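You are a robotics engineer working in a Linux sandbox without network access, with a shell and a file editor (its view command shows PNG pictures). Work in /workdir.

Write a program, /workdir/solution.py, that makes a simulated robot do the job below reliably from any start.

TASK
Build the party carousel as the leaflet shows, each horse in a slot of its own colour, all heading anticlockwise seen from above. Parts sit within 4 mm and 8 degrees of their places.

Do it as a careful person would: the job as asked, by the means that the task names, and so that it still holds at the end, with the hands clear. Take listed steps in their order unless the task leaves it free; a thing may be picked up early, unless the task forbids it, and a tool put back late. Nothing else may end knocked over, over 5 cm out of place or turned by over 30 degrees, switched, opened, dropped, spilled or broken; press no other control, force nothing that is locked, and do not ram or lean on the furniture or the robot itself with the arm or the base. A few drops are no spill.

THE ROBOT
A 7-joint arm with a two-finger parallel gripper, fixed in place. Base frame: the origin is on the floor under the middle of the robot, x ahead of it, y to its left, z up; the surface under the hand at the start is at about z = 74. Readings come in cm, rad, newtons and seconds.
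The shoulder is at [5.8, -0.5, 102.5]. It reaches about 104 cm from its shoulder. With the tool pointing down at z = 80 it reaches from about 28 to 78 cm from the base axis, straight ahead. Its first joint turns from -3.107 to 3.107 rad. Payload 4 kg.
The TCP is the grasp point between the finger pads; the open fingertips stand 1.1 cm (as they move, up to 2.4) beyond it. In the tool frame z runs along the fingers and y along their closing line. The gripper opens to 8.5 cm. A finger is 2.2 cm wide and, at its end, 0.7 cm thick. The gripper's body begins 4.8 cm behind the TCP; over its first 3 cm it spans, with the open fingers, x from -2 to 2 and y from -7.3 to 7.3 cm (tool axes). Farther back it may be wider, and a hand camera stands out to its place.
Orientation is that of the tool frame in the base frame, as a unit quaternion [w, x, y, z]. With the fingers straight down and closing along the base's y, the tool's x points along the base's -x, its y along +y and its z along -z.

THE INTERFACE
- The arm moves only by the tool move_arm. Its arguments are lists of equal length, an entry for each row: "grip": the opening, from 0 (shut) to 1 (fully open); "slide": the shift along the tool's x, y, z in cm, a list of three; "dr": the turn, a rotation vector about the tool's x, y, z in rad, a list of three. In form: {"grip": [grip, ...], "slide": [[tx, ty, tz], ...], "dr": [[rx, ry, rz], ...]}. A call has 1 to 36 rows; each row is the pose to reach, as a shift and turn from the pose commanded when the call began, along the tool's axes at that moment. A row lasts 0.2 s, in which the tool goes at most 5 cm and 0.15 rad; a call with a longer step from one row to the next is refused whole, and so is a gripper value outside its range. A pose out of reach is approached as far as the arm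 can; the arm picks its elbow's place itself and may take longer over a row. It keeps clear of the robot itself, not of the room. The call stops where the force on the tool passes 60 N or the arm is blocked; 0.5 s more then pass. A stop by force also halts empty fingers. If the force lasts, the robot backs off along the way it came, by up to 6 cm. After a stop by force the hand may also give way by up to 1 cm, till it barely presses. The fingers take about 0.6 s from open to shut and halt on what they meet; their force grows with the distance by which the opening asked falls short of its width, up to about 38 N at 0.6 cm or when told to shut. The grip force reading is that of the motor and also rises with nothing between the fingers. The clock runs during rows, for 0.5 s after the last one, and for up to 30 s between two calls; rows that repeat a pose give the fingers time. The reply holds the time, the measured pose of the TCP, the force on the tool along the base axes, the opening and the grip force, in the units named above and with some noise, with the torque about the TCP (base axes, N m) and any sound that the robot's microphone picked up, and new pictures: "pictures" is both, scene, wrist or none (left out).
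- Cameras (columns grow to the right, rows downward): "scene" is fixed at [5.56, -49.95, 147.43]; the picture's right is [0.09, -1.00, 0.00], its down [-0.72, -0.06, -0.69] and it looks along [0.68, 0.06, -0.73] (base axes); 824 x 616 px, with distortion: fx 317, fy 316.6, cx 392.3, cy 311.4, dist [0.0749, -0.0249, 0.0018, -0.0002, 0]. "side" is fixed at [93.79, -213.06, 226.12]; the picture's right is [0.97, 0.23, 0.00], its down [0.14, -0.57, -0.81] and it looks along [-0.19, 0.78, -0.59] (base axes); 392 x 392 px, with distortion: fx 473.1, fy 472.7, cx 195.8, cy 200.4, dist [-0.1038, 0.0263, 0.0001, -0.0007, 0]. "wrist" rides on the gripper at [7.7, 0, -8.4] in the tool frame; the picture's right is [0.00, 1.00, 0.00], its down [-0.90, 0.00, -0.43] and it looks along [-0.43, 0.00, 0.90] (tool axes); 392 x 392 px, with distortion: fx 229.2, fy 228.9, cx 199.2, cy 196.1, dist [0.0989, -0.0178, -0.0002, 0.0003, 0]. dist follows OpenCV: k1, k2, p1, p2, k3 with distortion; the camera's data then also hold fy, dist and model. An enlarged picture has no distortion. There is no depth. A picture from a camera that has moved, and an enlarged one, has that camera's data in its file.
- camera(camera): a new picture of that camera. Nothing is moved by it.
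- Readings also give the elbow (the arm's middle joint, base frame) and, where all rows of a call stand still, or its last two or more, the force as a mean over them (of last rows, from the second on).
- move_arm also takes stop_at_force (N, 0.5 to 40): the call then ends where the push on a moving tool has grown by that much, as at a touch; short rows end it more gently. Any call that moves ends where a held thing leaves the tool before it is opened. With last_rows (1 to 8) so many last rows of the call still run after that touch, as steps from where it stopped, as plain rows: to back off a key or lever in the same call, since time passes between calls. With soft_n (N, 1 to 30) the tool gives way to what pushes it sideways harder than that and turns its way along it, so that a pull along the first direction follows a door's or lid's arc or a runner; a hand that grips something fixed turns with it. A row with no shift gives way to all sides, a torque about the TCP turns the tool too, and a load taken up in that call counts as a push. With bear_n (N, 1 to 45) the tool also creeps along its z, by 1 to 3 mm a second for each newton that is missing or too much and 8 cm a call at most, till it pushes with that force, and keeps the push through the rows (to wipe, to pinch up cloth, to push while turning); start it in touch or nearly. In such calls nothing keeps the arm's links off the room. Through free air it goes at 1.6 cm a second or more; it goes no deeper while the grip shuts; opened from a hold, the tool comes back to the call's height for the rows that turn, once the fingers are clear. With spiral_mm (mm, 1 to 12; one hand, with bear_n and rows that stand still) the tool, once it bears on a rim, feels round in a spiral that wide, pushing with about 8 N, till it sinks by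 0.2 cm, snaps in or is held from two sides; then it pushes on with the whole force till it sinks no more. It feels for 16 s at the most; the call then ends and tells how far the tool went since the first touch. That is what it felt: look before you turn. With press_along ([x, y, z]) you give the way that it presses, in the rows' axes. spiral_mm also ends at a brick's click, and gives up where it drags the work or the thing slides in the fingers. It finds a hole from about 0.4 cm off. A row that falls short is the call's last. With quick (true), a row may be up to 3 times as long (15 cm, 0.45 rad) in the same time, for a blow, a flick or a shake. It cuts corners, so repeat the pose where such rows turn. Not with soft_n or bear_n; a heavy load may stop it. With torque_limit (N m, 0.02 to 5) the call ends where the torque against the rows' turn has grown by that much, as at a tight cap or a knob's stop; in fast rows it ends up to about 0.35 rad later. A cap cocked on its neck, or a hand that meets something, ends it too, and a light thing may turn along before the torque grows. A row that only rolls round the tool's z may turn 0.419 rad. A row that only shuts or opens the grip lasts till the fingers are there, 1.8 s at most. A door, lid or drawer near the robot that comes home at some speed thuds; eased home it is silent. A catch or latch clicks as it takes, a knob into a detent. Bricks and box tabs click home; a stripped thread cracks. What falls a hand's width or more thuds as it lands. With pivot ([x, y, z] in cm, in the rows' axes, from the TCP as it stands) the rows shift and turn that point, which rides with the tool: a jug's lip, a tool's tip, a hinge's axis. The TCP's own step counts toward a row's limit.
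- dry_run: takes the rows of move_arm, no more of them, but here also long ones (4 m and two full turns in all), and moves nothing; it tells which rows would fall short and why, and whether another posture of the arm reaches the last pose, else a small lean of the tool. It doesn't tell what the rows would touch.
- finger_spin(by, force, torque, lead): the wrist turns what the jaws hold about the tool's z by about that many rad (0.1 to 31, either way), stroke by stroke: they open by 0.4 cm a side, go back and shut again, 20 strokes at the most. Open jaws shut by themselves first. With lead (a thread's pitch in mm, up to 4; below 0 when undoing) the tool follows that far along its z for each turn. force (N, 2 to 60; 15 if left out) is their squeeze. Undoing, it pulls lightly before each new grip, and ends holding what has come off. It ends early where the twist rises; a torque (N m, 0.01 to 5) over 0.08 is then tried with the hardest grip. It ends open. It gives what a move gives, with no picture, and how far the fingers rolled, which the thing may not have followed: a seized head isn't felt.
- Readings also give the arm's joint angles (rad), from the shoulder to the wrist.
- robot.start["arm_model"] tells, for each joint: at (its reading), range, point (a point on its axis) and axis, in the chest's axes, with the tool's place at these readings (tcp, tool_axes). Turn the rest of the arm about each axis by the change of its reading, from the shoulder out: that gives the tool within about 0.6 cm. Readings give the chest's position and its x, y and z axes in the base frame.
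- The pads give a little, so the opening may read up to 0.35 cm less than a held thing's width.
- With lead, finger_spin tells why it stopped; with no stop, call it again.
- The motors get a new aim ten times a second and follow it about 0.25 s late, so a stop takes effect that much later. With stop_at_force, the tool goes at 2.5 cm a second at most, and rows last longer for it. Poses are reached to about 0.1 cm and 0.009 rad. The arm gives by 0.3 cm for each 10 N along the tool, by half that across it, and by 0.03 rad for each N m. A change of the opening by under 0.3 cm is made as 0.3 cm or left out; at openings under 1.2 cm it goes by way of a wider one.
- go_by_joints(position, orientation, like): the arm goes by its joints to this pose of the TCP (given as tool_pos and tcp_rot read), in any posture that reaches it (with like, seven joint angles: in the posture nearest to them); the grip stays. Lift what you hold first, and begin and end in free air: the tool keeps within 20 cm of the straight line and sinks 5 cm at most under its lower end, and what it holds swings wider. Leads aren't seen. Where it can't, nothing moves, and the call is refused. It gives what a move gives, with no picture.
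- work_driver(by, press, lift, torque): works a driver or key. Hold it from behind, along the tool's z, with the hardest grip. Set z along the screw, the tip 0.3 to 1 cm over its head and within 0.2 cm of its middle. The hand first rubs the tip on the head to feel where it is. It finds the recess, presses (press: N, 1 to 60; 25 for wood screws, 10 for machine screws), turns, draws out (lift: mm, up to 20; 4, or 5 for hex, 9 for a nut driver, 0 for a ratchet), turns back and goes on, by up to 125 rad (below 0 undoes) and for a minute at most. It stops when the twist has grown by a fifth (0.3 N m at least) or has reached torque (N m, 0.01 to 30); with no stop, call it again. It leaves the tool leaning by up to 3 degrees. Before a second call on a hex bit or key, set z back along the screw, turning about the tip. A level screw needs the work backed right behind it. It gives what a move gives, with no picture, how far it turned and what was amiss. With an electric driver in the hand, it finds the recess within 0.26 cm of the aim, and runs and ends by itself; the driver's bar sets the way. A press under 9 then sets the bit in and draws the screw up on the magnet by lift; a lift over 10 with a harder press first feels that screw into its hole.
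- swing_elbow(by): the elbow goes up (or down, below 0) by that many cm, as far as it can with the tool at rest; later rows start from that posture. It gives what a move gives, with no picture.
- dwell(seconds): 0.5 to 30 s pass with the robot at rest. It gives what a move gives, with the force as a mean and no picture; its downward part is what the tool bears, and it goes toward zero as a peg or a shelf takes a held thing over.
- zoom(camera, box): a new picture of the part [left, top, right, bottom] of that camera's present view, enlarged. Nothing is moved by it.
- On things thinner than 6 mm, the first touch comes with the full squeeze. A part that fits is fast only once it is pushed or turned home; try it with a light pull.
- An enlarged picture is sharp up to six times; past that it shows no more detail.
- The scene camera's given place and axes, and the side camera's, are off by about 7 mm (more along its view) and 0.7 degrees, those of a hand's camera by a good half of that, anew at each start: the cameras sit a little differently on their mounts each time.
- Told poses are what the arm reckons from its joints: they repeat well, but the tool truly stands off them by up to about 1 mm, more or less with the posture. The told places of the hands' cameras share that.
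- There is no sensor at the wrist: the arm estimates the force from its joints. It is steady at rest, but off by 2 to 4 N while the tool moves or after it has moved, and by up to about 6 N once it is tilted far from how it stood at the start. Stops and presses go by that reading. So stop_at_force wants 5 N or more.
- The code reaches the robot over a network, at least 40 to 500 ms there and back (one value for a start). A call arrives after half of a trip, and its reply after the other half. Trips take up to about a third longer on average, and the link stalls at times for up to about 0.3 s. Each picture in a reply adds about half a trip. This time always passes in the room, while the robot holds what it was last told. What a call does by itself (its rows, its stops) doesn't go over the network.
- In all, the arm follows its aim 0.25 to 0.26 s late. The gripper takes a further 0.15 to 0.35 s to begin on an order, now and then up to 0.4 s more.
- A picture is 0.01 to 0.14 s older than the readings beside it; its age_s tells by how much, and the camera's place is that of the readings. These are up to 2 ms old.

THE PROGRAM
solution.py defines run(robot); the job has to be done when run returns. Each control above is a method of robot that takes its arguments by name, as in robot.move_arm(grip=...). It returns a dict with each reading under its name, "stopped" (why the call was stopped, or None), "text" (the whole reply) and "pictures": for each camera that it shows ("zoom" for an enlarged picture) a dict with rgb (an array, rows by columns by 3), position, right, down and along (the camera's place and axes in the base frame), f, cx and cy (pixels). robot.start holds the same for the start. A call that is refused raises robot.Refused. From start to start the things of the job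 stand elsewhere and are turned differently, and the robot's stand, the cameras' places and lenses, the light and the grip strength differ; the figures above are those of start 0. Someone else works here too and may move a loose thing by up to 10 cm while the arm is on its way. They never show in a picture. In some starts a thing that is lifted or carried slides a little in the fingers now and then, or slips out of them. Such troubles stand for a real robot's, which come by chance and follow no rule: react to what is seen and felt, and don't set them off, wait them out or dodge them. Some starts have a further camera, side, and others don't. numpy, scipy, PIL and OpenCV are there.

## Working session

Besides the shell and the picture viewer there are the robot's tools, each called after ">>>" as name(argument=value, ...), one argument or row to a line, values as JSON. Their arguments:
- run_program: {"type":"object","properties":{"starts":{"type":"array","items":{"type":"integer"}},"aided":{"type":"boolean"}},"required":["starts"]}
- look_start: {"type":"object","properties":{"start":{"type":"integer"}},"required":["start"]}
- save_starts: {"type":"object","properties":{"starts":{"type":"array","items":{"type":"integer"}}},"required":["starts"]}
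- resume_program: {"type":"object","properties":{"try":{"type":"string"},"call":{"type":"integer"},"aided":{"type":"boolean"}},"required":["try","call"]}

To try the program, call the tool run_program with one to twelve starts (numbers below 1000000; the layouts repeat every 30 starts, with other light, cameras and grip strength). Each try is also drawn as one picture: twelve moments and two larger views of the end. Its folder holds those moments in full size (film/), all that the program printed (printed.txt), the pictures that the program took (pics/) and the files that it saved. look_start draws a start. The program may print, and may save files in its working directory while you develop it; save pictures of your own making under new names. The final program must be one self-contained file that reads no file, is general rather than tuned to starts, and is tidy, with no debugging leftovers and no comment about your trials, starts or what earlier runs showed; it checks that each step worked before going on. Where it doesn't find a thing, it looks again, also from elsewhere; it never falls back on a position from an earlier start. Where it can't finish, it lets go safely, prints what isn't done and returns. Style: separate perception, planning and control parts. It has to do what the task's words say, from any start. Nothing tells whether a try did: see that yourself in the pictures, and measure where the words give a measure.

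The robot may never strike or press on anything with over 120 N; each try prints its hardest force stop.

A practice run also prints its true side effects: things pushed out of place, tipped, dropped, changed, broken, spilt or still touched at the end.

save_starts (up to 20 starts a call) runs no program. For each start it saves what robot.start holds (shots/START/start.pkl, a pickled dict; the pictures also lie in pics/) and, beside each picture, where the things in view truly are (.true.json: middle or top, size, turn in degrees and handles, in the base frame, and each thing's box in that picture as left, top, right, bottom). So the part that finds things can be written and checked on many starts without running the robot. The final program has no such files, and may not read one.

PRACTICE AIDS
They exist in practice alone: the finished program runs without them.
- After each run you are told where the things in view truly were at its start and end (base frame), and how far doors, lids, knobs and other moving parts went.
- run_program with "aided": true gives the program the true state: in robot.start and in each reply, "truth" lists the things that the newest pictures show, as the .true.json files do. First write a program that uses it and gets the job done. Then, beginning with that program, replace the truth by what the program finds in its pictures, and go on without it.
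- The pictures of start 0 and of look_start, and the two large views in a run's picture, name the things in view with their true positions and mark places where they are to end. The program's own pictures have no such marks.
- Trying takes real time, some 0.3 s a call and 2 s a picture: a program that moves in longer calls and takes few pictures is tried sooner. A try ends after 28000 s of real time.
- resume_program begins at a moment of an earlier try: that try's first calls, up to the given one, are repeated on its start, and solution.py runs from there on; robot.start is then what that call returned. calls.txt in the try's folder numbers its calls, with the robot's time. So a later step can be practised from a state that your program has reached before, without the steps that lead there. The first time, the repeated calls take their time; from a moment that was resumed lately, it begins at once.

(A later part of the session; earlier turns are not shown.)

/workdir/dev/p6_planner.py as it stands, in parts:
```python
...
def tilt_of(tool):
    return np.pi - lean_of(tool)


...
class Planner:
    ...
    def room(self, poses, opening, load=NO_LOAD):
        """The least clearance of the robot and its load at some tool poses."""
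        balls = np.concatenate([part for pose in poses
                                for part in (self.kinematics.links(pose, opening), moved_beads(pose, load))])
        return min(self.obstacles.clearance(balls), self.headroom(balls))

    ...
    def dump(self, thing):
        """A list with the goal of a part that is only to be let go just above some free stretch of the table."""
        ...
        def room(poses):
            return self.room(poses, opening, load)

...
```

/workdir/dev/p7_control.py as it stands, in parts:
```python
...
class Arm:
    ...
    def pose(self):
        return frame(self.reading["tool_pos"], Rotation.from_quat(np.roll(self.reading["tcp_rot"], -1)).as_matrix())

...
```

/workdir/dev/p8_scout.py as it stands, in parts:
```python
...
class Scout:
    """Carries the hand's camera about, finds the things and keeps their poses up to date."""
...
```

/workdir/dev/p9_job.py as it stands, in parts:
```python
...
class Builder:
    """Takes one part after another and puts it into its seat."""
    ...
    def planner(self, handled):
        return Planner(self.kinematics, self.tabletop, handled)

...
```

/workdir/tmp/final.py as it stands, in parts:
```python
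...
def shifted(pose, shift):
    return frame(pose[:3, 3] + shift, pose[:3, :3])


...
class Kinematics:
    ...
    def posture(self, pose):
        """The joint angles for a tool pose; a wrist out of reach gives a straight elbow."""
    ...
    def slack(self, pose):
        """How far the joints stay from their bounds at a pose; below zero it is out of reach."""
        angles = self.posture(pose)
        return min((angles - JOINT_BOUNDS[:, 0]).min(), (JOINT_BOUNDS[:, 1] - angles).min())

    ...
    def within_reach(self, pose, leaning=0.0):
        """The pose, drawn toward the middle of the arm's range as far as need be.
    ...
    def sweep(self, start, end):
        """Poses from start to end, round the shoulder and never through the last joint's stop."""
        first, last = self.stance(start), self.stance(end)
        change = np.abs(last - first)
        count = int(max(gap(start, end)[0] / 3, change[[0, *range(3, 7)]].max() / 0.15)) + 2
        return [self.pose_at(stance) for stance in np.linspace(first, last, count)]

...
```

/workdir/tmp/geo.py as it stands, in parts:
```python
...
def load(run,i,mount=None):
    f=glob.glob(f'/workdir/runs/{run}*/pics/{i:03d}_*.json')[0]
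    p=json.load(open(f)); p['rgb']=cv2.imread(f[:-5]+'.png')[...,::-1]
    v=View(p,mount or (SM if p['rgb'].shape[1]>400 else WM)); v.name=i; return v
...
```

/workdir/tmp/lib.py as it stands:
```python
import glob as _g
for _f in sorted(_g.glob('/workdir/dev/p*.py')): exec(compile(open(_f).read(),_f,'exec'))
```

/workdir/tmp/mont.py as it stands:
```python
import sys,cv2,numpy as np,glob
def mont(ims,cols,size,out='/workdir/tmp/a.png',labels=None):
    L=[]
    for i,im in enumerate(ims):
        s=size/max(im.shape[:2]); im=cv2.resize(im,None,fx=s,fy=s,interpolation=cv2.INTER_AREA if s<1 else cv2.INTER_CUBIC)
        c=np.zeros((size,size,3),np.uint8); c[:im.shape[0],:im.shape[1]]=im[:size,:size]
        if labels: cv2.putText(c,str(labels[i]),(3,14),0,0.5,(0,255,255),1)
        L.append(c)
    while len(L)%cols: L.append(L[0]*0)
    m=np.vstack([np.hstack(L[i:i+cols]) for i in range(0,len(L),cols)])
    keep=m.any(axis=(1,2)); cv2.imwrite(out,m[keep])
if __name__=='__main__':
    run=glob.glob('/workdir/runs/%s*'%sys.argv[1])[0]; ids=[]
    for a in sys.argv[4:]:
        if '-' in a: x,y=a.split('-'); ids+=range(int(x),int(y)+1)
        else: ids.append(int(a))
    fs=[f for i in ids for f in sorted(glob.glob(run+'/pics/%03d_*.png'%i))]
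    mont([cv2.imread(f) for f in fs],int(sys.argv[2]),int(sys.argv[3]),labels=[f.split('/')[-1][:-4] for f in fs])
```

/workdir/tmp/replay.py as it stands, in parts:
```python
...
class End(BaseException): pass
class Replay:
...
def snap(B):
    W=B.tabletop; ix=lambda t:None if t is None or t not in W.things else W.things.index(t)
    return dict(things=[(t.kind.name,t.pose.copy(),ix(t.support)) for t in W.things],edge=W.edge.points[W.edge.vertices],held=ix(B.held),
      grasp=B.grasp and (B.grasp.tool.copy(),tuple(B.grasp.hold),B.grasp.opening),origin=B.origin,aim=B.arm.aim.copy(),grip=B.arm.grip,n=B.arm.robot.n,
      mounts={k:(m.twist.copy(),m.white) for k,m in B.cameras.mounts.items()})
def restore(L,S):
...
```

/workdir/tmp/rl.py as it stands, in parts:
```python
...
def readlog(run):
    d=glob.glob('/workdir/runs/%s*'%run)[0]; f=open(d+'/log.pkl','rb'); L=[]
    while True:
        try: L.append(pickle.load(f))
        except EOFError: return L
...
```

```bash
cd /workdir; cat tmp/n.py tmp/rl.py tmp/s1.py tmp/s7.py tmp/s8.py tmp/p1.py tmp/build.py; df -h /workdir /tmp | head
```

```text
"""summary of the notes of a run: only what is unusual"""
import sys,glob,re
for d in sorted(glob.glob('/workdir/runs/%s*'%sys.argv[1])):
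    try: L=open(d+'/notes.txt').read().split('\n')
    except FileNotFoundError: continue
    print('==',d.split('/')[-1],'seated',sum(' seated ' in l for l in L),'lowerings',sum(' before ' in l for l in L),[l for l in L if l.startswith('#')][-1].split(' ')[:3])
    for l in L:
        a=[float(x) for x in re.findall(r'<(\d\.\d\d) n',l)]; w=l.split(' ')
        if len(w)<4 or not l.startswith('#'): continue
        odd=w[3] in('INJECT','lead','stray','detour','adopted','STOP','gone','found','PRINT','EXC','dropped') or (w[3]=='stock' and len(l.split())>4) or (a and a[0]<0.42)
        if w[3]=='follow' and int(w[0][1:])>30: odd=True
        if w[3]=='measure':
            v=[float(x) for x in re.findall(r'\[([^\]]*)\]',l)[-1].split()]
            odd|=max(map(abs,v[:3]))>0.35 or float(w[-1])>4 or (len(a)>1 and a[1]<0.35)
        l=l.replace('the force on the tool changed by as much as was asked; the commanded','force').replace(' 0. 0. 0.]',']')
        if odd: print('  ',re.sub(r' +',' ',l)[:200])
"""reads a run's log"""
from geo import *
def readlog(run):
    d=glob.glob('/workdir/runs/%s*'%run)[0]; f=open(d+'/log.pkl','rb'); L=[]
    while True:
        try: L.append(pickle.load(f))
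        except EOFError: return L
if __name__=='__main__':
    L=readlog(sys.argv[1]); a,b=int(sys.argv[2]),int(sys.argv[3]); ims=[];lab=[]
    for i in range(a,min(b+1,len(L))):
        for c,p in (L[i][2].get('pictures') or {}).items():
            if len(sys.argv)>6 and c not in sys.argv[6]: continue
            ims.append(np.ascontiguousarray(p['rgb'][...,::-1])); lab.append('%d %s'%(i,c))
    mont(ims,int(sys.argv[4]),int(sys.argv[5]),labels=lab); print(len(ims))
from replay import *
import time
np.set_printoptions(precision=2,suppress=True,linewidth=200)
def sample(k):
    S=pickle.load(open('/workdir/tmp/drops/%03d.pkl'%k,'rb'))
    B=restore([('start',{},S['start'])],dict(S,n=0)); V=[]
    for n,P,r in S['pics']:
        B.arm.reading=r
        for c,p in P.items(): V.append(B.cameras.view('wrist' if c=='wrist' else 'scene',p)); V[-1].name=c
    return S,B,V
if __name__=='__main__':
  for k in eval(sys.argv[1]):
    S,B,V=sample(k); t=S['truth']; kind=KN[S['kind']]; W=B.tabletop
    if not t or t['centre'][2]<70: continue
    V=[v for v in V if v.name!='scene' or V[-1].name!='zoom']
    t0=time.time(); T=Traces(V,kind,W,S['from_'][:3,3]); t1=time.time(); leads=T.leads(6); t2=time.time()
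    G=[free_fit(best_views(V,apply(p,kind.mesh.centre),5),kind,p,W.bodies(),0.4,0.15) for p in leads]; t3=time.time()
    def e(p): return '%.1f/%d'%(np.linalg.norm(apply(p,kind.mesh.centre)-t['centre']),abs(lean_of(p)*57.3-t.get('tilt',0)))
    b=max(G,key=lambda g:g.agreement) if G else None
    ok=b and np.linalg.norm(apply(b.pose,kind.mesh.centre)-t['centre'])<0.45 and abs(lean_of(b.pose)*57.3-t.get('tilt',0))<7
    print(k,S['kind'],'OK ' if ok else 'BAD',b and '%.2f n%d %s'%(b.agreement,b.count,e(b.pose)),'|',' '.join('%s(%.2f)>%s:%.2f'%(e(p),T.score(apply(p,T.anchor),p[:3,:3]),e(g.pose),g.agreement) for p,g in zip(leads[:4],G)),'| %.0f %.0f %.0f'%(t1-t0,t2-t1,t3-t2),flush=True)
from s1 import *
import os
for k in eval(sys.argv[1]):
    if not os.path.exists('drops/pose%03d.npy'%k): continue
    S,B,V=sample(k); kind=KN[S['kind']]; W=B.tabletop; part=Thing(kind,np.load('drops/pose%03d.npy'%k)); 
    goal=None
    for kd,sup,seat in STEPS:
        if kd is kind:
            s=W.of_kind(sup); 
            s=s[0] if s and s[0].root.kind is BASE else Thing(sup,shifted(W.things[0].pose,UP*{DECK:11.85,COLUMN:1.9,POST:13.75,CANOPY:18}[sup]),W.things[0])
            if all(gap(o.pose,s.pose@seat.pose)[0]>1 for o in W.things): goal=seat_goal(kind,s,seat); break
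    W.things.append(part); P=B.planner(part); t0=time.time(); out=[]
    d=lambda g:'-' if g is None else 'w%.1f+%.1f/t%d'%(g.hold.width,g.opening-g.hold.width,57.3*tilt_of(part.pose@g.tool))
    g=P.choose_grasp(part,B.arm.aim,goal); out.append(d(g))
    if g is None:
        out.append('det '+' '.join(d(P.choose_grasp(part,B.arm.aim,x)) for x in P.detours(part,B.arm.aim,goal)))
        t1=time.time(); out.append('pinch '+' '.join(d(P.choose_grasp(part,B.arm.aim,x)) for x in P.dump(part))+' (%.0f)'%(time.time()-t1))
    print(k,kind.name[:6],'z%.1f t%d'%(part.middle[2]-74,lean_of(part.pose)*57.3),' | '.join(out),'%.0fs'%(time.time()-t0),flush=True)
from s1 import *
from collections import Counter
for k in eval(sys.argv[1]):
    S,B,V=sample(k); kind=KN[S['kind']]; W=B.tabletop; part=Thing(kind,np.load('drops/pose%03d.npy'%k)); W.things.append(part); P=B.planner(part)
    D=P.dump(part); C=Counter(); best={}
    for g in pinches(kind,part.pose):
        tool=part.pose@g.tool; key=(g.hold.width,tuple(g.hold.middle))
        cl=min(P.obstacles.clearance(moved_beads(tool,hand_beads(o))) for o in (g.opening,g.hold.width))
        r='hand' if P.hand_cost(tool,g,None,4,9)==np.inf else 'own' if own_cost(kind,g)==np.inf else 'ok' if D and P.choose_place(g,tool,D[0]) else 'place'
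        C[key,r]+=1; best[key]=max(best.get(key,-9),round(cl,2))
    print(k,len(D),part.middle,B.kinematics.slack(frame(part.middle,upright_tool(1))),dict(C),best)
# offline planner test on true layouts
from f2 import *
lib.NOTE=lambda *a:0
def world(s):
    st=pickle.load(open(f'shots/{s}/start.pkl','rb'))
    class R: start=st
    a=Arm(R); C=Cameras(R,a); W=Tabletop()
    for t in sorted(truth(s),key=lambda t:'base' not in t['name']):
        if t['tilt']>5: continue
        k=NAME[t['name']]; P=frame(yaw=np.radians(t['yaw'])); c=np.array(t['centre'])-apply(P,k.mesh.centre); c[2]=75 if 'horse' in k.name else 74
        W.things.append(Thing(k,shifted(P,c)))
    W.trace_edge([C.first['scene']]); W.seek([C.first['scene']],[LEAFLET],.4)
    return a,C,W
STEPS=[(COLUMN,'base',COLUMN_SEAT)]+[(HORSES[c],'base',sl) for sl,c in zip(SLOTS,SLOT_COLOURS)]+[(DECK,'column',DECK_SEAT)]+[(JAR,'deck',RINGS[i]) for i in (0,2,1,3)]+[(POST,'column',POST_SEAT),(CANOPY,'post',CANOPY_SEAT),(FLAG,'canopy',FLAG_SEAT)]
if __name__=='__main__':
  for s in map(int,sys.argv[1:]):
    a,C,W=world(s); K=a.kinematics; base=W.things[0]; cur=K.within_reach(frame([*base.pose[:2,3],110],upright_tool(K.bearing(base.pose[:3,3])+1))); out=[]; t0=time.time()
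    sup={}
    for kind,sn,seat in STEPS:
        sup['base']=base; S=sup[sn]; built=W.borne_by(base); goal=seat_goal(kind,S,seat)
        parts=sorted([t for t in W.of_kind(kind) if t not in built],key=lambda t:np.linalg.norm(t.middle-K.shoulder))
        if not parts:
            th=Thing(kind,S.pose@seat.pose,S); W.things.append(th); sup[kind.name]=th; out.append(kind.name+':absent'); continue
        for th in parts:
            P=Planner(K,W,th); g=P.choose_grasp(th,cur,goal)
            if g: break
        if not g: out.append(kind.name+':NOGRASP'); th.pose=S.pose@seat.pose; th.support=S; sup[kind.name]=th; continue
        tool=th.pose@g.tool; r1=Planner(K,W).route(cur,backed_off(tool),g.opening,floor=93)
        skin=apply(inverse(g.tool),kind.skin); load=np.c_[skin,np.full(len(skin),.2)][::len(skin)//300+1]
        cur=shifted(tool,UP*(3 if 'horse' in kind.name else 1.5)); x=''
        if kind is POST:
            sh=list(itertools.islice(P.showings(g,cur,C.first['scene']),4)); rr=[P.route(cur,t,g.hold.width,load) is not None for t in sh]; x=' show%s'%[(round(tilt_of(t),1),int(r)) for t,r in zip(sh,rr)]
            if any(rr): cur=sh[rr.index(True)]
        pl=goal.place(P.choose_place(g,cur,goal)[0])
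        r2=P.route(cur,shifted(pl,UP*(seat.depth+2.5))@g.tool,g.hold.width,load)
        if not r1 or not r2 or x or tilt_of(tool)>.3: out.append('%s w%.1f t%.1f%s%s%s'%(kind.name[:3],g.hold.width,tilt_of(tool),'' if r1 else ' NOROUTE1','' if r2 else ' NOROUTE2',x.replace('np.float64','')))
        th.pose=pl; th.support=S; sup[kind.name]=th; cur=backed_off(pl@g.tool)
    print(s,'; '.join(out),'%.0fs'%(time.time()-t0),flush=True)
"""joins the parts into one file, without the NOTE lines"""
import glob,re,sys
src=''.join(open(f).read() for f in sorted(glob.glob('/workdir/dev/p*.py')))
src=re.sub(r'^ *NOTE\(.*\n','',src,flags=re.M); src=re.sub(r'\n{4,}','\n\n\n',src)
compile(src,'s','exec'); open(sys.argv[1] if len(sys.argv)>1 else '/workdir/solution.py','w').write(src)
print(len(src.split('\n')),'lines; long:',[i+1 for i,l in enumerate(src.split('\n')) if len(l)>120])
Filesystem      Size  Used Avail Use% Mounted on
/dev/vda        252G   11G   71G  13% /
/dev/vda        252G   11G   71G  13% /
```

```bash
cd /workdir; ls runs | tail -8; cat > tmp/rp2.py <<'EOF'
"""replays a run with injected drops; dumps the state at each failing go()"""
from replay import *
import re
run=sys.argv[1]; L=readlog(run); d=glob.glob('/workdir/runs/%s*'%run)[0]
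INJ={int(m) for m in re.findall(r'#(\d+) \S+ \S+ INJECT',open(d+'/notes.txt').read())}
class R2(Replay):
    def __getattr__(s,name):
        f=Replay.__getattr__(s,name)
        def call(**kw):
            if name=='move_arm' and s.n+2 in INJ:
                f(); r=dict(f()); r['stopped']='left'; return r
            return f(**kw)
        return call
lib.NOTE=lambda *a:0; lib.print=lambda *a:print(R.n,*a,flush=True)
del STEPS[7:]
go=Scout.go; B0=[None]; init=Builder.__init__
def i2(s,r): init(s,r); B0[0]=s
Builder.__init__=i2; cnt=[0]
def go2(s,pose):
    try: go(s,pose)
    except Setback as e:
        if 'no clear' in str(e):
            S=snap(B0[0]); S['to']=pose; pickle.dump(S,open('/workdir/tmp/noway_%s_%d.pkl'%(run,cnt[0]),'wb')); cnt[0]+=1
            print('NOWAY',R.n,s.arm.aim[:3,3],pose[:3,3],tilt_of(pose),flush=True)
            if cnt[0]>=2: raise End('enough')
        raise
Scout.go=go2
R=R2(L)
try: lib.run(R)
except End as e: print('ended',e)
EOF
cd tmp; ls ../runs | grep 022; (OMP_NUM_THREADS=1 timeout 550 python3 rp2.py 022_s110 > o1.txt 2>&1 & OMP_NUM_THREADS=1 timeout 550 python3 rp2.py 022_s112 > o2.txt 2>&1; wait); cat o1.txt o2.txt
```

```text
017_start106
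017_start107
017_start108
017_start109
022_start107
022_start110
022_start111
022_start112
022_start107
022_start110
022_start111
022_start112
Traceback (most recent call last):
  File "/workdir/tmp/rp2.py", line 4, in <module>
    run=sys.argv[1]; L=readlog(run); d=glob.glob('/workdir/runs/%s*'%run)[0]
                       ~~~~~~~^^^^^
  File "/workdir/tmp/rl.py", line 4, in readlog
    d=glob.glob('/workdir/runs/%s*'%run)[0]; f=open(d+'/log.pkl','rb'); L=[]
      ~~~~~~~~~~~~~~~~~~~~~~~~~~~~~~~~~~^^^
IndexError: list index out of range
Traceback (most recent call last):
  File "/workdir/tmp/rp2.py", line 4, in <module>
    run=sys.argv[1]; L=readlog(run); d=glob.glob('/workdir/runs/%s*'%run)[0]
                       ~~~~~~~^^^^^
  File "/workdir/tmp/rl.py", line 4, in readlog
    d=glob.glob('/workdir/runs/%s*'%run)[0]; f=open(d+'/log.pkl','rb'); L=[]
      ~~~~~~~~~~~~~~~~~~~~~~~~~~~~~~~~~~^^^
IndexError: list index out of range
```

```bash
cd /workdir/tmp; (OMP_NUM_THREADS=1 timeout 570 python3 rp2.py 022_start110 > o1.txt 2>&1 & OMP_NUM_THREADS=1 timeout 570 python3 rp2.py 022_start112 > o2.txt 2>&1; wait); cat o1.txt o2.txt
```

```text
50 Setback: the pink horse slipped out of the fingers.
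93 Setback: the pink horse first had to be put where it can be taken.
126 Setback: the blue horse slipped out of the fingers.
245 Setback: the green horse slipped out of the fingers.
271 Setback: the green horse has moved.
299 Setback: the green horse first had to be put where it can be taken.
NOWAY 299 [35.2836681  40.87648296 84.85630629] [44.54650862 40.99715214 92.27768994] 0.005564709565919923
299 Setback: no clear way for the hand.
NOWAY 299 [35.2836681  40.87648296 84.85630629] [44.54650862 40.99715214 92.27768994] 0.005564709565919923
ended enough
27 Setback: the column slipped out of the fingers.
67 Setback: the column does not sit properly.
198 Setback: the pink horse slipped out of the fingers.
231 Setback: the fingers did not close properly on the pink horse.
245 Setback: the fingers did not close properly on the pink horse.
273 Setback: the pink horse first had to be put where it can be taken.
286 Setback: the fingers did not close properly on the pink horse.
296 Setback: the fingers did not close properly on the pink horse.
300 Setback: the pink horse was not where it had been.
329 Setback: the pink horse has moved.
338 Setback: the fingers did not close properly on the pink horse.
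NOWAY 338 [13.71715591 64.41405993 86.10610222] [10.06138289 59.98338931 83.67082419] 0.31726846390776675
338 Setback: no clear way for the hand.
NOWAY 338 [13.71715591 64.41405993 86.10610222] [10.06138289 59.98338931 83.67082419] 0.31726846390776675
ended enough
```

```bash
cd /workdir/tmp; cat > nw.py <<'EOF'
from replay import *
np.set_printoptions(precision=2,suppress=True,linewidth=200)
for run in sys.argv[1:]:
    L=readlog(run); S=pickle.load(open('noway_%s_0.pkl'%run,'rb')); B=restore(L,S); P=B.planner(None); K=B.kinematics
    s,e=S['aim'],S['to']; o=S['grip']; room=lambda p:P.room(p,o)
    print(run,'grip',o,'rising',room([s]),'sinking',room([e]),K.slack(s),K.slack(e),K.posture(s),K.posture(e))
    for h in (93,99,108):
        f,l=(K.within_reach(shifted(p,UP*(h-p[2,3])),0) for p in (s,e))
        for nm,ends in (('up',(s,f)),('ac',(f,l)),('dn',(l,e))):
            leg=K.sweep(*ends); A=np.array([K.posture(p) for p in leg])
            print(h,nm,np.array([room([p]) for p in leg]),'slack',round(min(map(K.slack,leg)),2),np.abs(np.diff(A[:,[4,6]],axis=0)).max().round(2))
EOF
OMP_NUM_THREADS=1 python3 nw.py 022_start110 022_start112
```

```text
022_start110 grip 2.54 rising 0.7156468151799302 sinking 2.5 0.4900373647001415 0.5132655240939825 [1.61 1.14 0.   1.93 1.54 1.45 0.07] [0.82 0.69 0.   1.26 0.   1.19 2.34]
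93 up [0.72 0.72 0.72 0.72] slack 0.43 0.05
93 ac [0.72 2.08 2.5  2.5  2.5  2.5  2.5  2.5  2.5  2.5  2.5 ] slack 0.42 0.31
93 dn [2.5 2.5] slack 0.51 0.0
99 up [0.72 0.72 0.72 0.72 0.72 0.72] slack 0.41 0.07
99 ac [0.72 2.08 2.5  2.5  2.5  2.5  2.5  2.5  2.5  2.5  2.5 ] slack 0.41 0.28
99 dn [2.5 2.5 2.5 2.5] slack 0.51 0.0
108 up [0.72 0.72 0.72 0.72 0.72 0.72 0.72 0.72 0.72] slack 0.41 0.08
108 ac [0.72 2.08 2.5  2.5  2.5  2.5  2.5  2.5  2.5  2.5  2.5 ] slack 0.31 0.23
108 dn [2.5 2.5 2.5 2.5 2.5 2.5 2.5] slack 0.31 0.0
022_start112 grip 7.6 rising -0.5540201939604614 sinking 0.15468286400658826 0.5215580681485279 0.8357058908402584 [1.56 1.02 0.   0.83 0.23 1.35 2.33] [ 1.66  0.87  0.    1.25  0.37  1.04 -1.04]
93 up [-0.55 -0.55 -0.55 -0.55] slack 0.4 0.01
93 ac [-0.55 -0.41 -0.02  0.59  0.86  0.95  1.2   1.17  0.92  0.81  0.83  0.96  1.2   1.53  1.93  2.41  2.5   2.5   2.5   2.5   2.5   1.72  0.15] slack 0.28 0.19
93 dn [0.15 0.15 0.15 0.15 0.15] slack 0.71 0.02
99 up [-0.55 -0.55 -0.55 -0.55 -0.55 -0.55] slack 0.21 0.02
99 ac [-0.55 -0.41 -0.02  0.59  0.86  0.95  1.2   1.17  0.92  0.81  0.83  0.96  1.2   1.53  1.93  2.41  2.5   2.5   2.5   2.5   2.5   1.72  0.15] slack 0.03 0.18
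99 dn [0.15 0.15 0.15 0.15 0.15 0.15 0.15] slack 0.56 0.02
108 up [-0.55 -0.28 -0.01  0.26  0.53  0.8   1.07  1.34  1.61] slack 0.05 0.02
108 ac [1.61 1.66 1.96 2.47 2.5  2.5  2.5  2.5  2.33 2.13 2.04 2.08 2.21 2.44 2.5  2.5  2.5  2.5  2.5  2.5  2.5  1.82 0.15] slack -0.3 0.17
108 dn [0.15 0.15 0.15 0.15 0.15 0.15 0.15 0.15 0.15 0.15] slack 0.29 0.03
```

```bash
cd /workdir/tmp; cat > m1.py <<'EOF'
from geo import *
ims=[];lab=[]
for s in (20,22,17,21,3,9):
    st=pickle.load(open('/workdir/shots/%d/start.pkl'%s,'rb'))
    ims.append(np.ascontiguousarray(st['pictures']['scene']['rgb'][...,::-1])); lab.append(str(s))
mont(ims,3,560,labels=lab)
EOF
python3 m1.py
```

```text
(no output)
```

View /workdir/tmp/a.png

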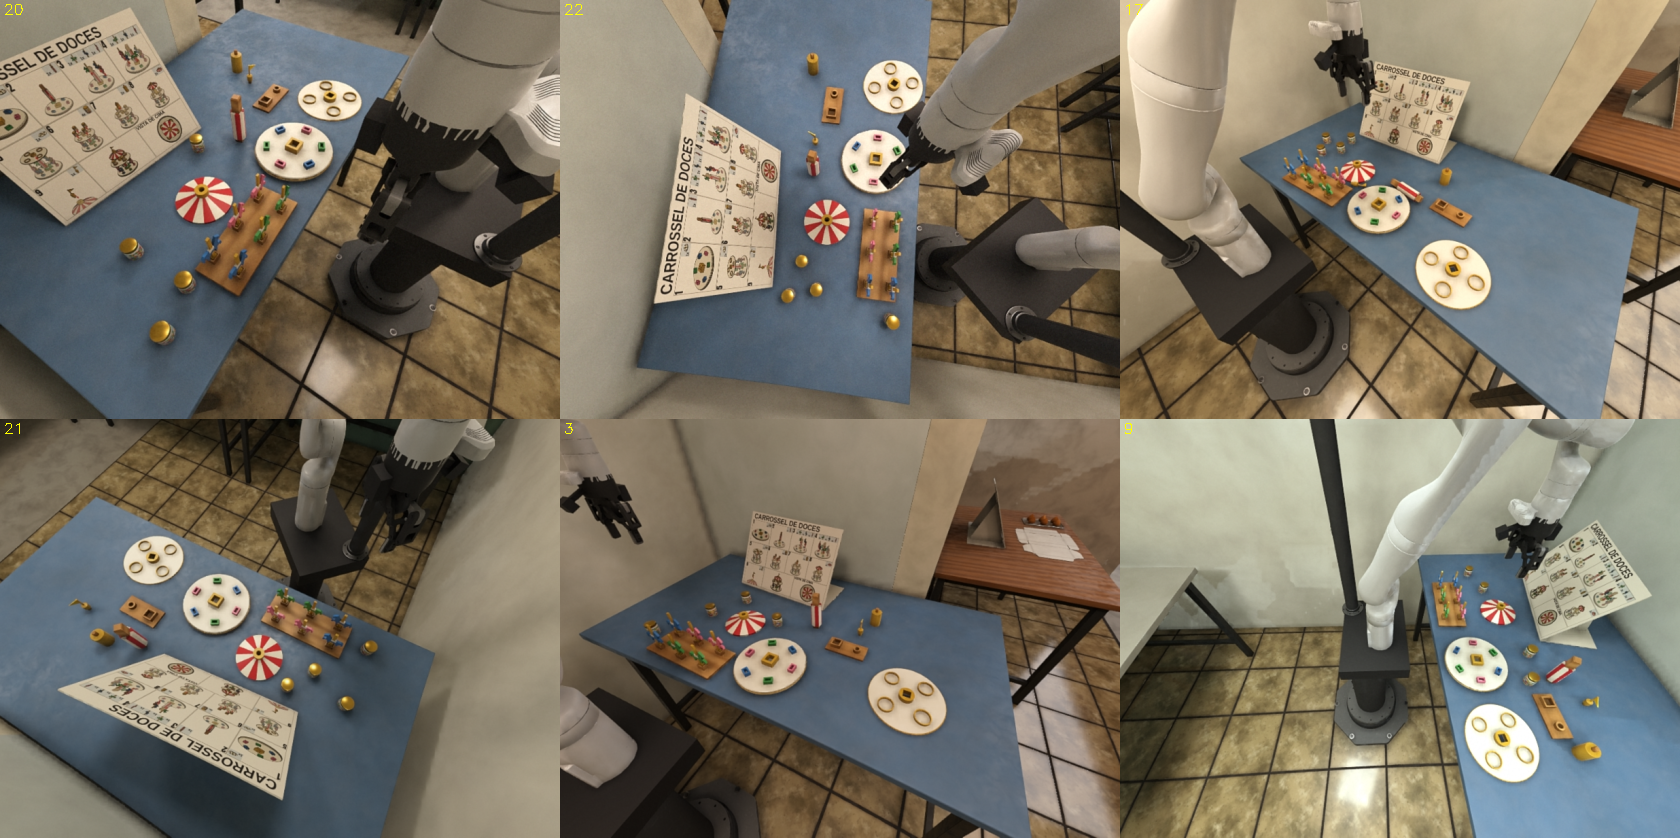

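```bash
cd /workdir/tmp; cp -r ../dev ../tmp/dev_022; cat > rp3.py <<'EOF'
"""replays a run with injected drops; dumps the state at each setback"""
from replay import *
import re
run=sys.argv[1]; L=readlog(run); d=glob.glob('/workdir/runs/%s*'%run)[0]
INJ={int(m) for m in re.findall(r'#(\d+) \S+ \S+ INJECT',open(d+'/notes.txt').read())}
class R2(Replay):
    def __getattr__(s,name):
        f=Replay.__getattr__(s,name)
        def call(**kw):
            if name=='move_arm' and s.n+2 in INJ:
                f(); r=dict(f()); r['stopped']='left'; return r
            if s.n>int(sys.argv[2]): raise End('enough')
            return f(**kw)
        return call
lib.NOTE=lambda *a:0; lib.print=lambda *a:print(R.n,*a,flush=True)
del STEPS[7:]
def dump(B,tag):
    S=snap(B); S['handled']=[t.handled for t in B.tabletop.things]; pickle.dump(S,open(d+'/state_%d_%s.pkl'%(S['n'],tag),'wb'))
f0=Builder.fetch; a0=Builder.advance
def fetch(B,*a): dump(B,'fetch'); return f0(B,*a)
def advance(B):
    try: return a0(B)
    except Setback: dump(B,'setback'); raise
Builder.fetch=fetch; Builder.advance=advance
R=R2(L)
try: lib.run(R)
except End as e: print('ended',e)
EOF
python3 n.py 022_start111 | head -40;  python3 n.py 022_start107 | head -40
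```

```text
== 022_start111 seated 5 lowerings 6 ['#454', 't1313', 'c657']
   #28 t82 c20 measure column <0.12 n333 [ 0. 0.05 -0.04 0.2 0.18 0.16]> <0.68 n461 [ 0.04 0.03 0.01 0. 0. -0.01]> [-0.05 0.1 -1.05] 0.32
   #28 t82 c20 PRINT Setback: the column could not be made out in the hand.
   #31 t90 c21 measure column <0.46 n431 [-0.2 -0.01 -0.07 0.59 -2.4 -0.09]> [-0.58 0.15 -2.02] 2.26
   #42 t100 c22 STOP stopped in row 7: force pos [-0.1 0.8 2.1]
   #54 t118 c22 STOP stopped in row 8: the held thing left the tool; the commanded pose is now the measured one [1. 1. 0.6]
   #54 t118 c22 dropped column [71.59 -6.06 82.98][-0.2 -0.1 6.9] 0.00
   #54 t118 c22 PRINT Setback: the column slipped out of the fingers.
   #64 t135 c33 lead column 0.68 [ 73.15 -11.01 74. ][0. 0. 1.2]
   #74 t160 c42 stray column 0.66 [ 73.15 -11.04 74. ][0. 0. 0.4]
   #74 t160 c42 found column [ 73.15 -11.04 74. ][0. 0. 0.4]
   #107 t222 c44 INJECT 6 22
   #107 t222 c44 dropped pink horse [34.33 32.94 82.52][ 0.2 0. -86.2] 0.00
   #107 t222 c44 PRINT Setback: the pink horse slipped out of the fingers.
   #117 t239 c62 lead pink horse 0.50 [32.33 33.8 74.97][ -0.4 0.2 -71.3]
   #127 t271 c76 stray pink horse 0.53 [32.32 33.83 74.97][ -0.2 0.5 -71.3]
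   #127 t271 c76 found pink horse [22.48 41.47 75. ][ 0. 0. -44.2] [32.32 33.83 74.97][ -0.2 0.5 -71.3]
   #138 t304 c77 measure pink horse <0.84 n389 [-0.01 0.01 -0.02 -0.01 0.04 0.12]> <0.70 n373 [-0.02 0.05 -0. 0. 0. 0. ]> [ 0. 0.03 -0.5 ] 0.13
   #147 t314 c77 STOP stopped in row 12: force po [1.2 0.2 1.8]
   #233 t446 c82 INJECT 13 36
   #233 t446 c82 dropped blue horse [34.25 42.14 82.48][ 0.1 -0.2 -138.8] 0.00
   #233 t446 c82 PRINT Setback: the blue horse slipped out of the fingers.
   #243 t461 c99 lead blue horse 0.75 [30.58 43.17 75.18][ -13.4 122.4 -123.1]
   #253 t495 c116 stray blue horse 0.68 [30.59 43.19 75.26][ -11.4 121.4 -122.3]
   #253 t495 c116 found blue horse [38.07 22.17 75.73][ 0.2 0.6 -74.6] [30.59 43.19 75.26][ -11.4 121.4 -122.3]
   #253 t495 c137 PRINT Setback: no blue horse can be taken.
   #263 t540 c155 lead blue horse 0.67 [30.58 43.21 75.33][ -13. 122.1 -122.9]
   #273 t575 c172 stray blue horse 0.69 [30.59 43.2 75.26][ -11.2 121.5 -122.1]
   #273 t575 c172 found blue horse [38.07 22.17 75.73][ 0.2 0.6 -74.6] [30.59 43.2 75.26][ -11.2 121.5 -122.1]
   #273 t575 c190 PRINT Setback: no blue horse can be taken.
   #283 t620 c208 lead blue horse 0.68 [30.58 43.21 75.33][ -12.9 122.2 -122.7]
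   #293 t654 c225 stray blue horse 0.69 [30.59 43.2 75.27][ -11.5 121.6 -122.3]
   #293 t654 c225 found blue horse [38.07 22.17 75.73][ 0.2 0.6 -74.6] [30.59 43.2 75.27][ -11.5 121.6 -122.3]
   #293 t654 c245 PRINT Setback: no blue horse can be taken.
   #303 t698 c263 lead blue horse 0.67 [30.59 43.21 75.32][ -10.1 120.9 -121.7]
   #313 t734 c282 stray blue horse 0.69 [30.59 43.19 75.26][ -10.8 121.3 -121.9]
   #313 t734 c282 found blue horse [38.07 22.17 75.73][ 0.2 0.6 -74.6] [30.59 43.19 75.26][ -10.8 121.3 -121.9]
   #313 t734 c301 PRINT Setback: no blue horse can be taken.
   #323 t778 c321 lead blue horse 0.68 [30.59 43.21 75.35][ -13.5 122.5 -123.1]
   #333 t814 c339 stray blue horse 0.69 [30.58 43.19 75.25][ -10.8 121.1 -122.1]
== 022_start107 seated 5 lowerings 6 ['#628', 't2068', 'c863']
   #56 t158 c42 INJECT 4 22
   #56 t158 c42 dropped pink horse [42.34 0.09 82.51][ 0.2 -0.3 -114. ] 0.00
   #56 t158 c42 PRINT Setback: the pink horse slipped out of the fingers.
   #66 t178 c56 lead pink horse 0.14 [42.23 -6.24 80.28][-94.2 -90.3 -48.5]
   #76 t209 c69 lead pink horse 0.21 [ 33.82 -10.34 88.37][ 32.7 -54.9 94.2]
   #86 t239 c88 lead pink horse 0.18 [42.12 -6.56 80.61][-96.8 91.4 48.5]
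   #96 t277 c97 lead pink horse 0.06 [ 36.81 -18.31 75.81][ -0.4 -0.4 121.3]
   #106 t305 c108 lead pink horse 0.07 [ 36.79 -18.34 75.83][ -0.3 -0.4 -58.7]
   #116 t334 c122 lead pink horse 0.07 [ 36.8 -18.32 75.84][ -0.5 -0.3 121.3]
   #126 t367 c132 lead pink horse 0.06 [ 36.81 -18.31 75.81][ -0.5 -0.4 121.2]
   #136 t397 c145 lead pink horse 0.04 [ 36.79 -18.33 75.83][ -0.3 -0.3 -58.7]
   #146 t427 c156 lead pink horse 0.07 [ 36.79 -18.33 75.83][ -0.1 -0.3 -58.7]
   #146 t427 c156 found pink horse [40.71 12.12 74.99][ 0. 0. -84.7]
   #274 t838 c317 lead pink horse 0.54 [41.67 1.69 75.59][ 45.9 49.2 -76.8]
   #284 t875 c335 stray pink horse 0.54 [41.74 1.74 75.54][ 46.1 49. -77. ]
   #284 t875 c335 found pink horse [42.91 -7.12 75.81][ -0.1 0.1 -178.5] [41.74 1.74 75.54][ 46.1 49. -77. ]
   #287 t904 c342 detour pink horse True None 0.60 0.00
   #296 t929 c343 PRINT Setback: the pink horse first had to be put where it can be taken.
   #306 t948 c357 lead pink horse 0.65 [64.99 -9.15 73.99][ -0.5 0.3 -90.5]
   #316 t979 c371 stray pink horse 0.70 [65.02 -9.12 73.99][ -0.3 0.2 -90.6]
   #316 t979 c371 found pink horse [42.91 -7.12 75.81][ -0.1 0.1 -178.5] [65.02 -9.13 74. ][ -0.3 0.2 -90.6]
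   #326 t1016 c372 INJECT 6 23
   #326 t1016 c372 dropped pink horse [ 56.99 -15.7 82.62][ -0.2 0.3 -54.4] 0.00
   #326 t1016 c372 PRINT Setback: the pink horse slipped out of the fingers.
   #336 t1035 c388 lead pink horse 0.80 [ 61.35 -12.48 74.31][ 70.7 -45.5 -63.8]
   #346 t1070 c404 stray pink horse 0.80 [ 61.34 -12.5 74.3 ][ 70.4 -45.4 -63.9]
   #346 t1070 c404 found pink horse [42.91 -7.12 75.81][ -0.1 0.1 -178.5] [ 61.3 -12.52 74.36][ 70.4 -45.4 -63.9]
   #349 t1107 c432 detour pink horse True None 5.80 0.11
   #358 t1134 c433 PRINT Setback: the pink horse first had to be put where it can be taken.
   #366 t1151 c444 lead pink horse 0.75 [41.28 43.6 74.35][90. -0.6 -0.4]
   #374 t1179 c453 stray pink horse 0.60 [41.28 43.63 74.32][89.9 -0.2 -0.4]
   #374 t1179 c453 found pink horse [42.91 -7.12 75.81][ -0.1 0.1 -178.5] [41.28 43.64 74.31][89.9 -0.2 -0.4]
   #381 t1216 c471 detour pink horse False None 0.74 0.27
   #387 t1230 c471 PRINT Setback: the fingers did not close properly on the pink horse.
   #396 t1266 c491 detour pink horse False None 0.74 0.09
   #413 t1298 c491 PRINT Setback: the pink horse first had to be put where it can be taken.
   #449 t1374 c494 INJECT 20 36
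   #449 t1374 c494 dropped blue horse [50.54 -3.33 82.47][ 0. -0.1 133.2] 0.00
   #449 t1374 c494 PRINT Setback: the blue horse slipped out of the fingers.
```

```bash
cd /workdir/tmp; (OMP_NUM_THREADS=1 timeout 570 python3 rp3.py 022_start111 256 > o1.txt 2>&1 & OMP_NUM_THREADS=1 timeout 570 python3 rp3.py 022_start107 60 > o2.txt 2>&1; wait); cat o1.txt o2.txt; ls ../runs/022_start111/*.pkl ../runs/022_start107/*.pkl; python3 rl.py 022_start107 57 66 3 520 wrist,zoom
```

```text
28 Setback: the column could not be made out in the hand.
54 Setback: the column slipped out of the fingers.
107 Setback: the pink horse slipped out of the fingers.
233 Setback: the blue horse slipped out of the fingers.
253 Setback: no blue horse can be taken.
ended enough
56 Setback: the pink horse slipped out of the fingers.
ended enough
../runs/022_start107/log.pkl
../runs/022_start107/state_22_fetch.pkl
../runs/022_start107/state_46_fetch.pkl
../runs/022_start107/state_56_setback.pkl
../runs/022_start111/log.pkl
../runs/022_start111/state_107_setback.pkl
../runs/022_start111/state_127_fetch.pkl
../runs/022_start111/state_151_fetch.pkl
../runs/022_start111/state_175_fetch.pkl
../runs/022_start111/state_17_fetch.pkl
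../runs/022_start111/state_199_fetch.pkl
../runs/022_start111/state_222_fetch.pkl
../runs/022_start111/state_233_setback.pkl
../runs/022_start111/state_253_fetch.pkl
../runs/022_start111/state_253_setback.pkl
../runs/022_start111/state_28_setback.pkl
../runs/022_start111/state_45_fetch.pkl
../runs/022_start111/state_54_setback.pkl
../runs/022_start111/state_74_fetch.pkl
../runs/022_start111/state_97_fetch.pkl
5
```

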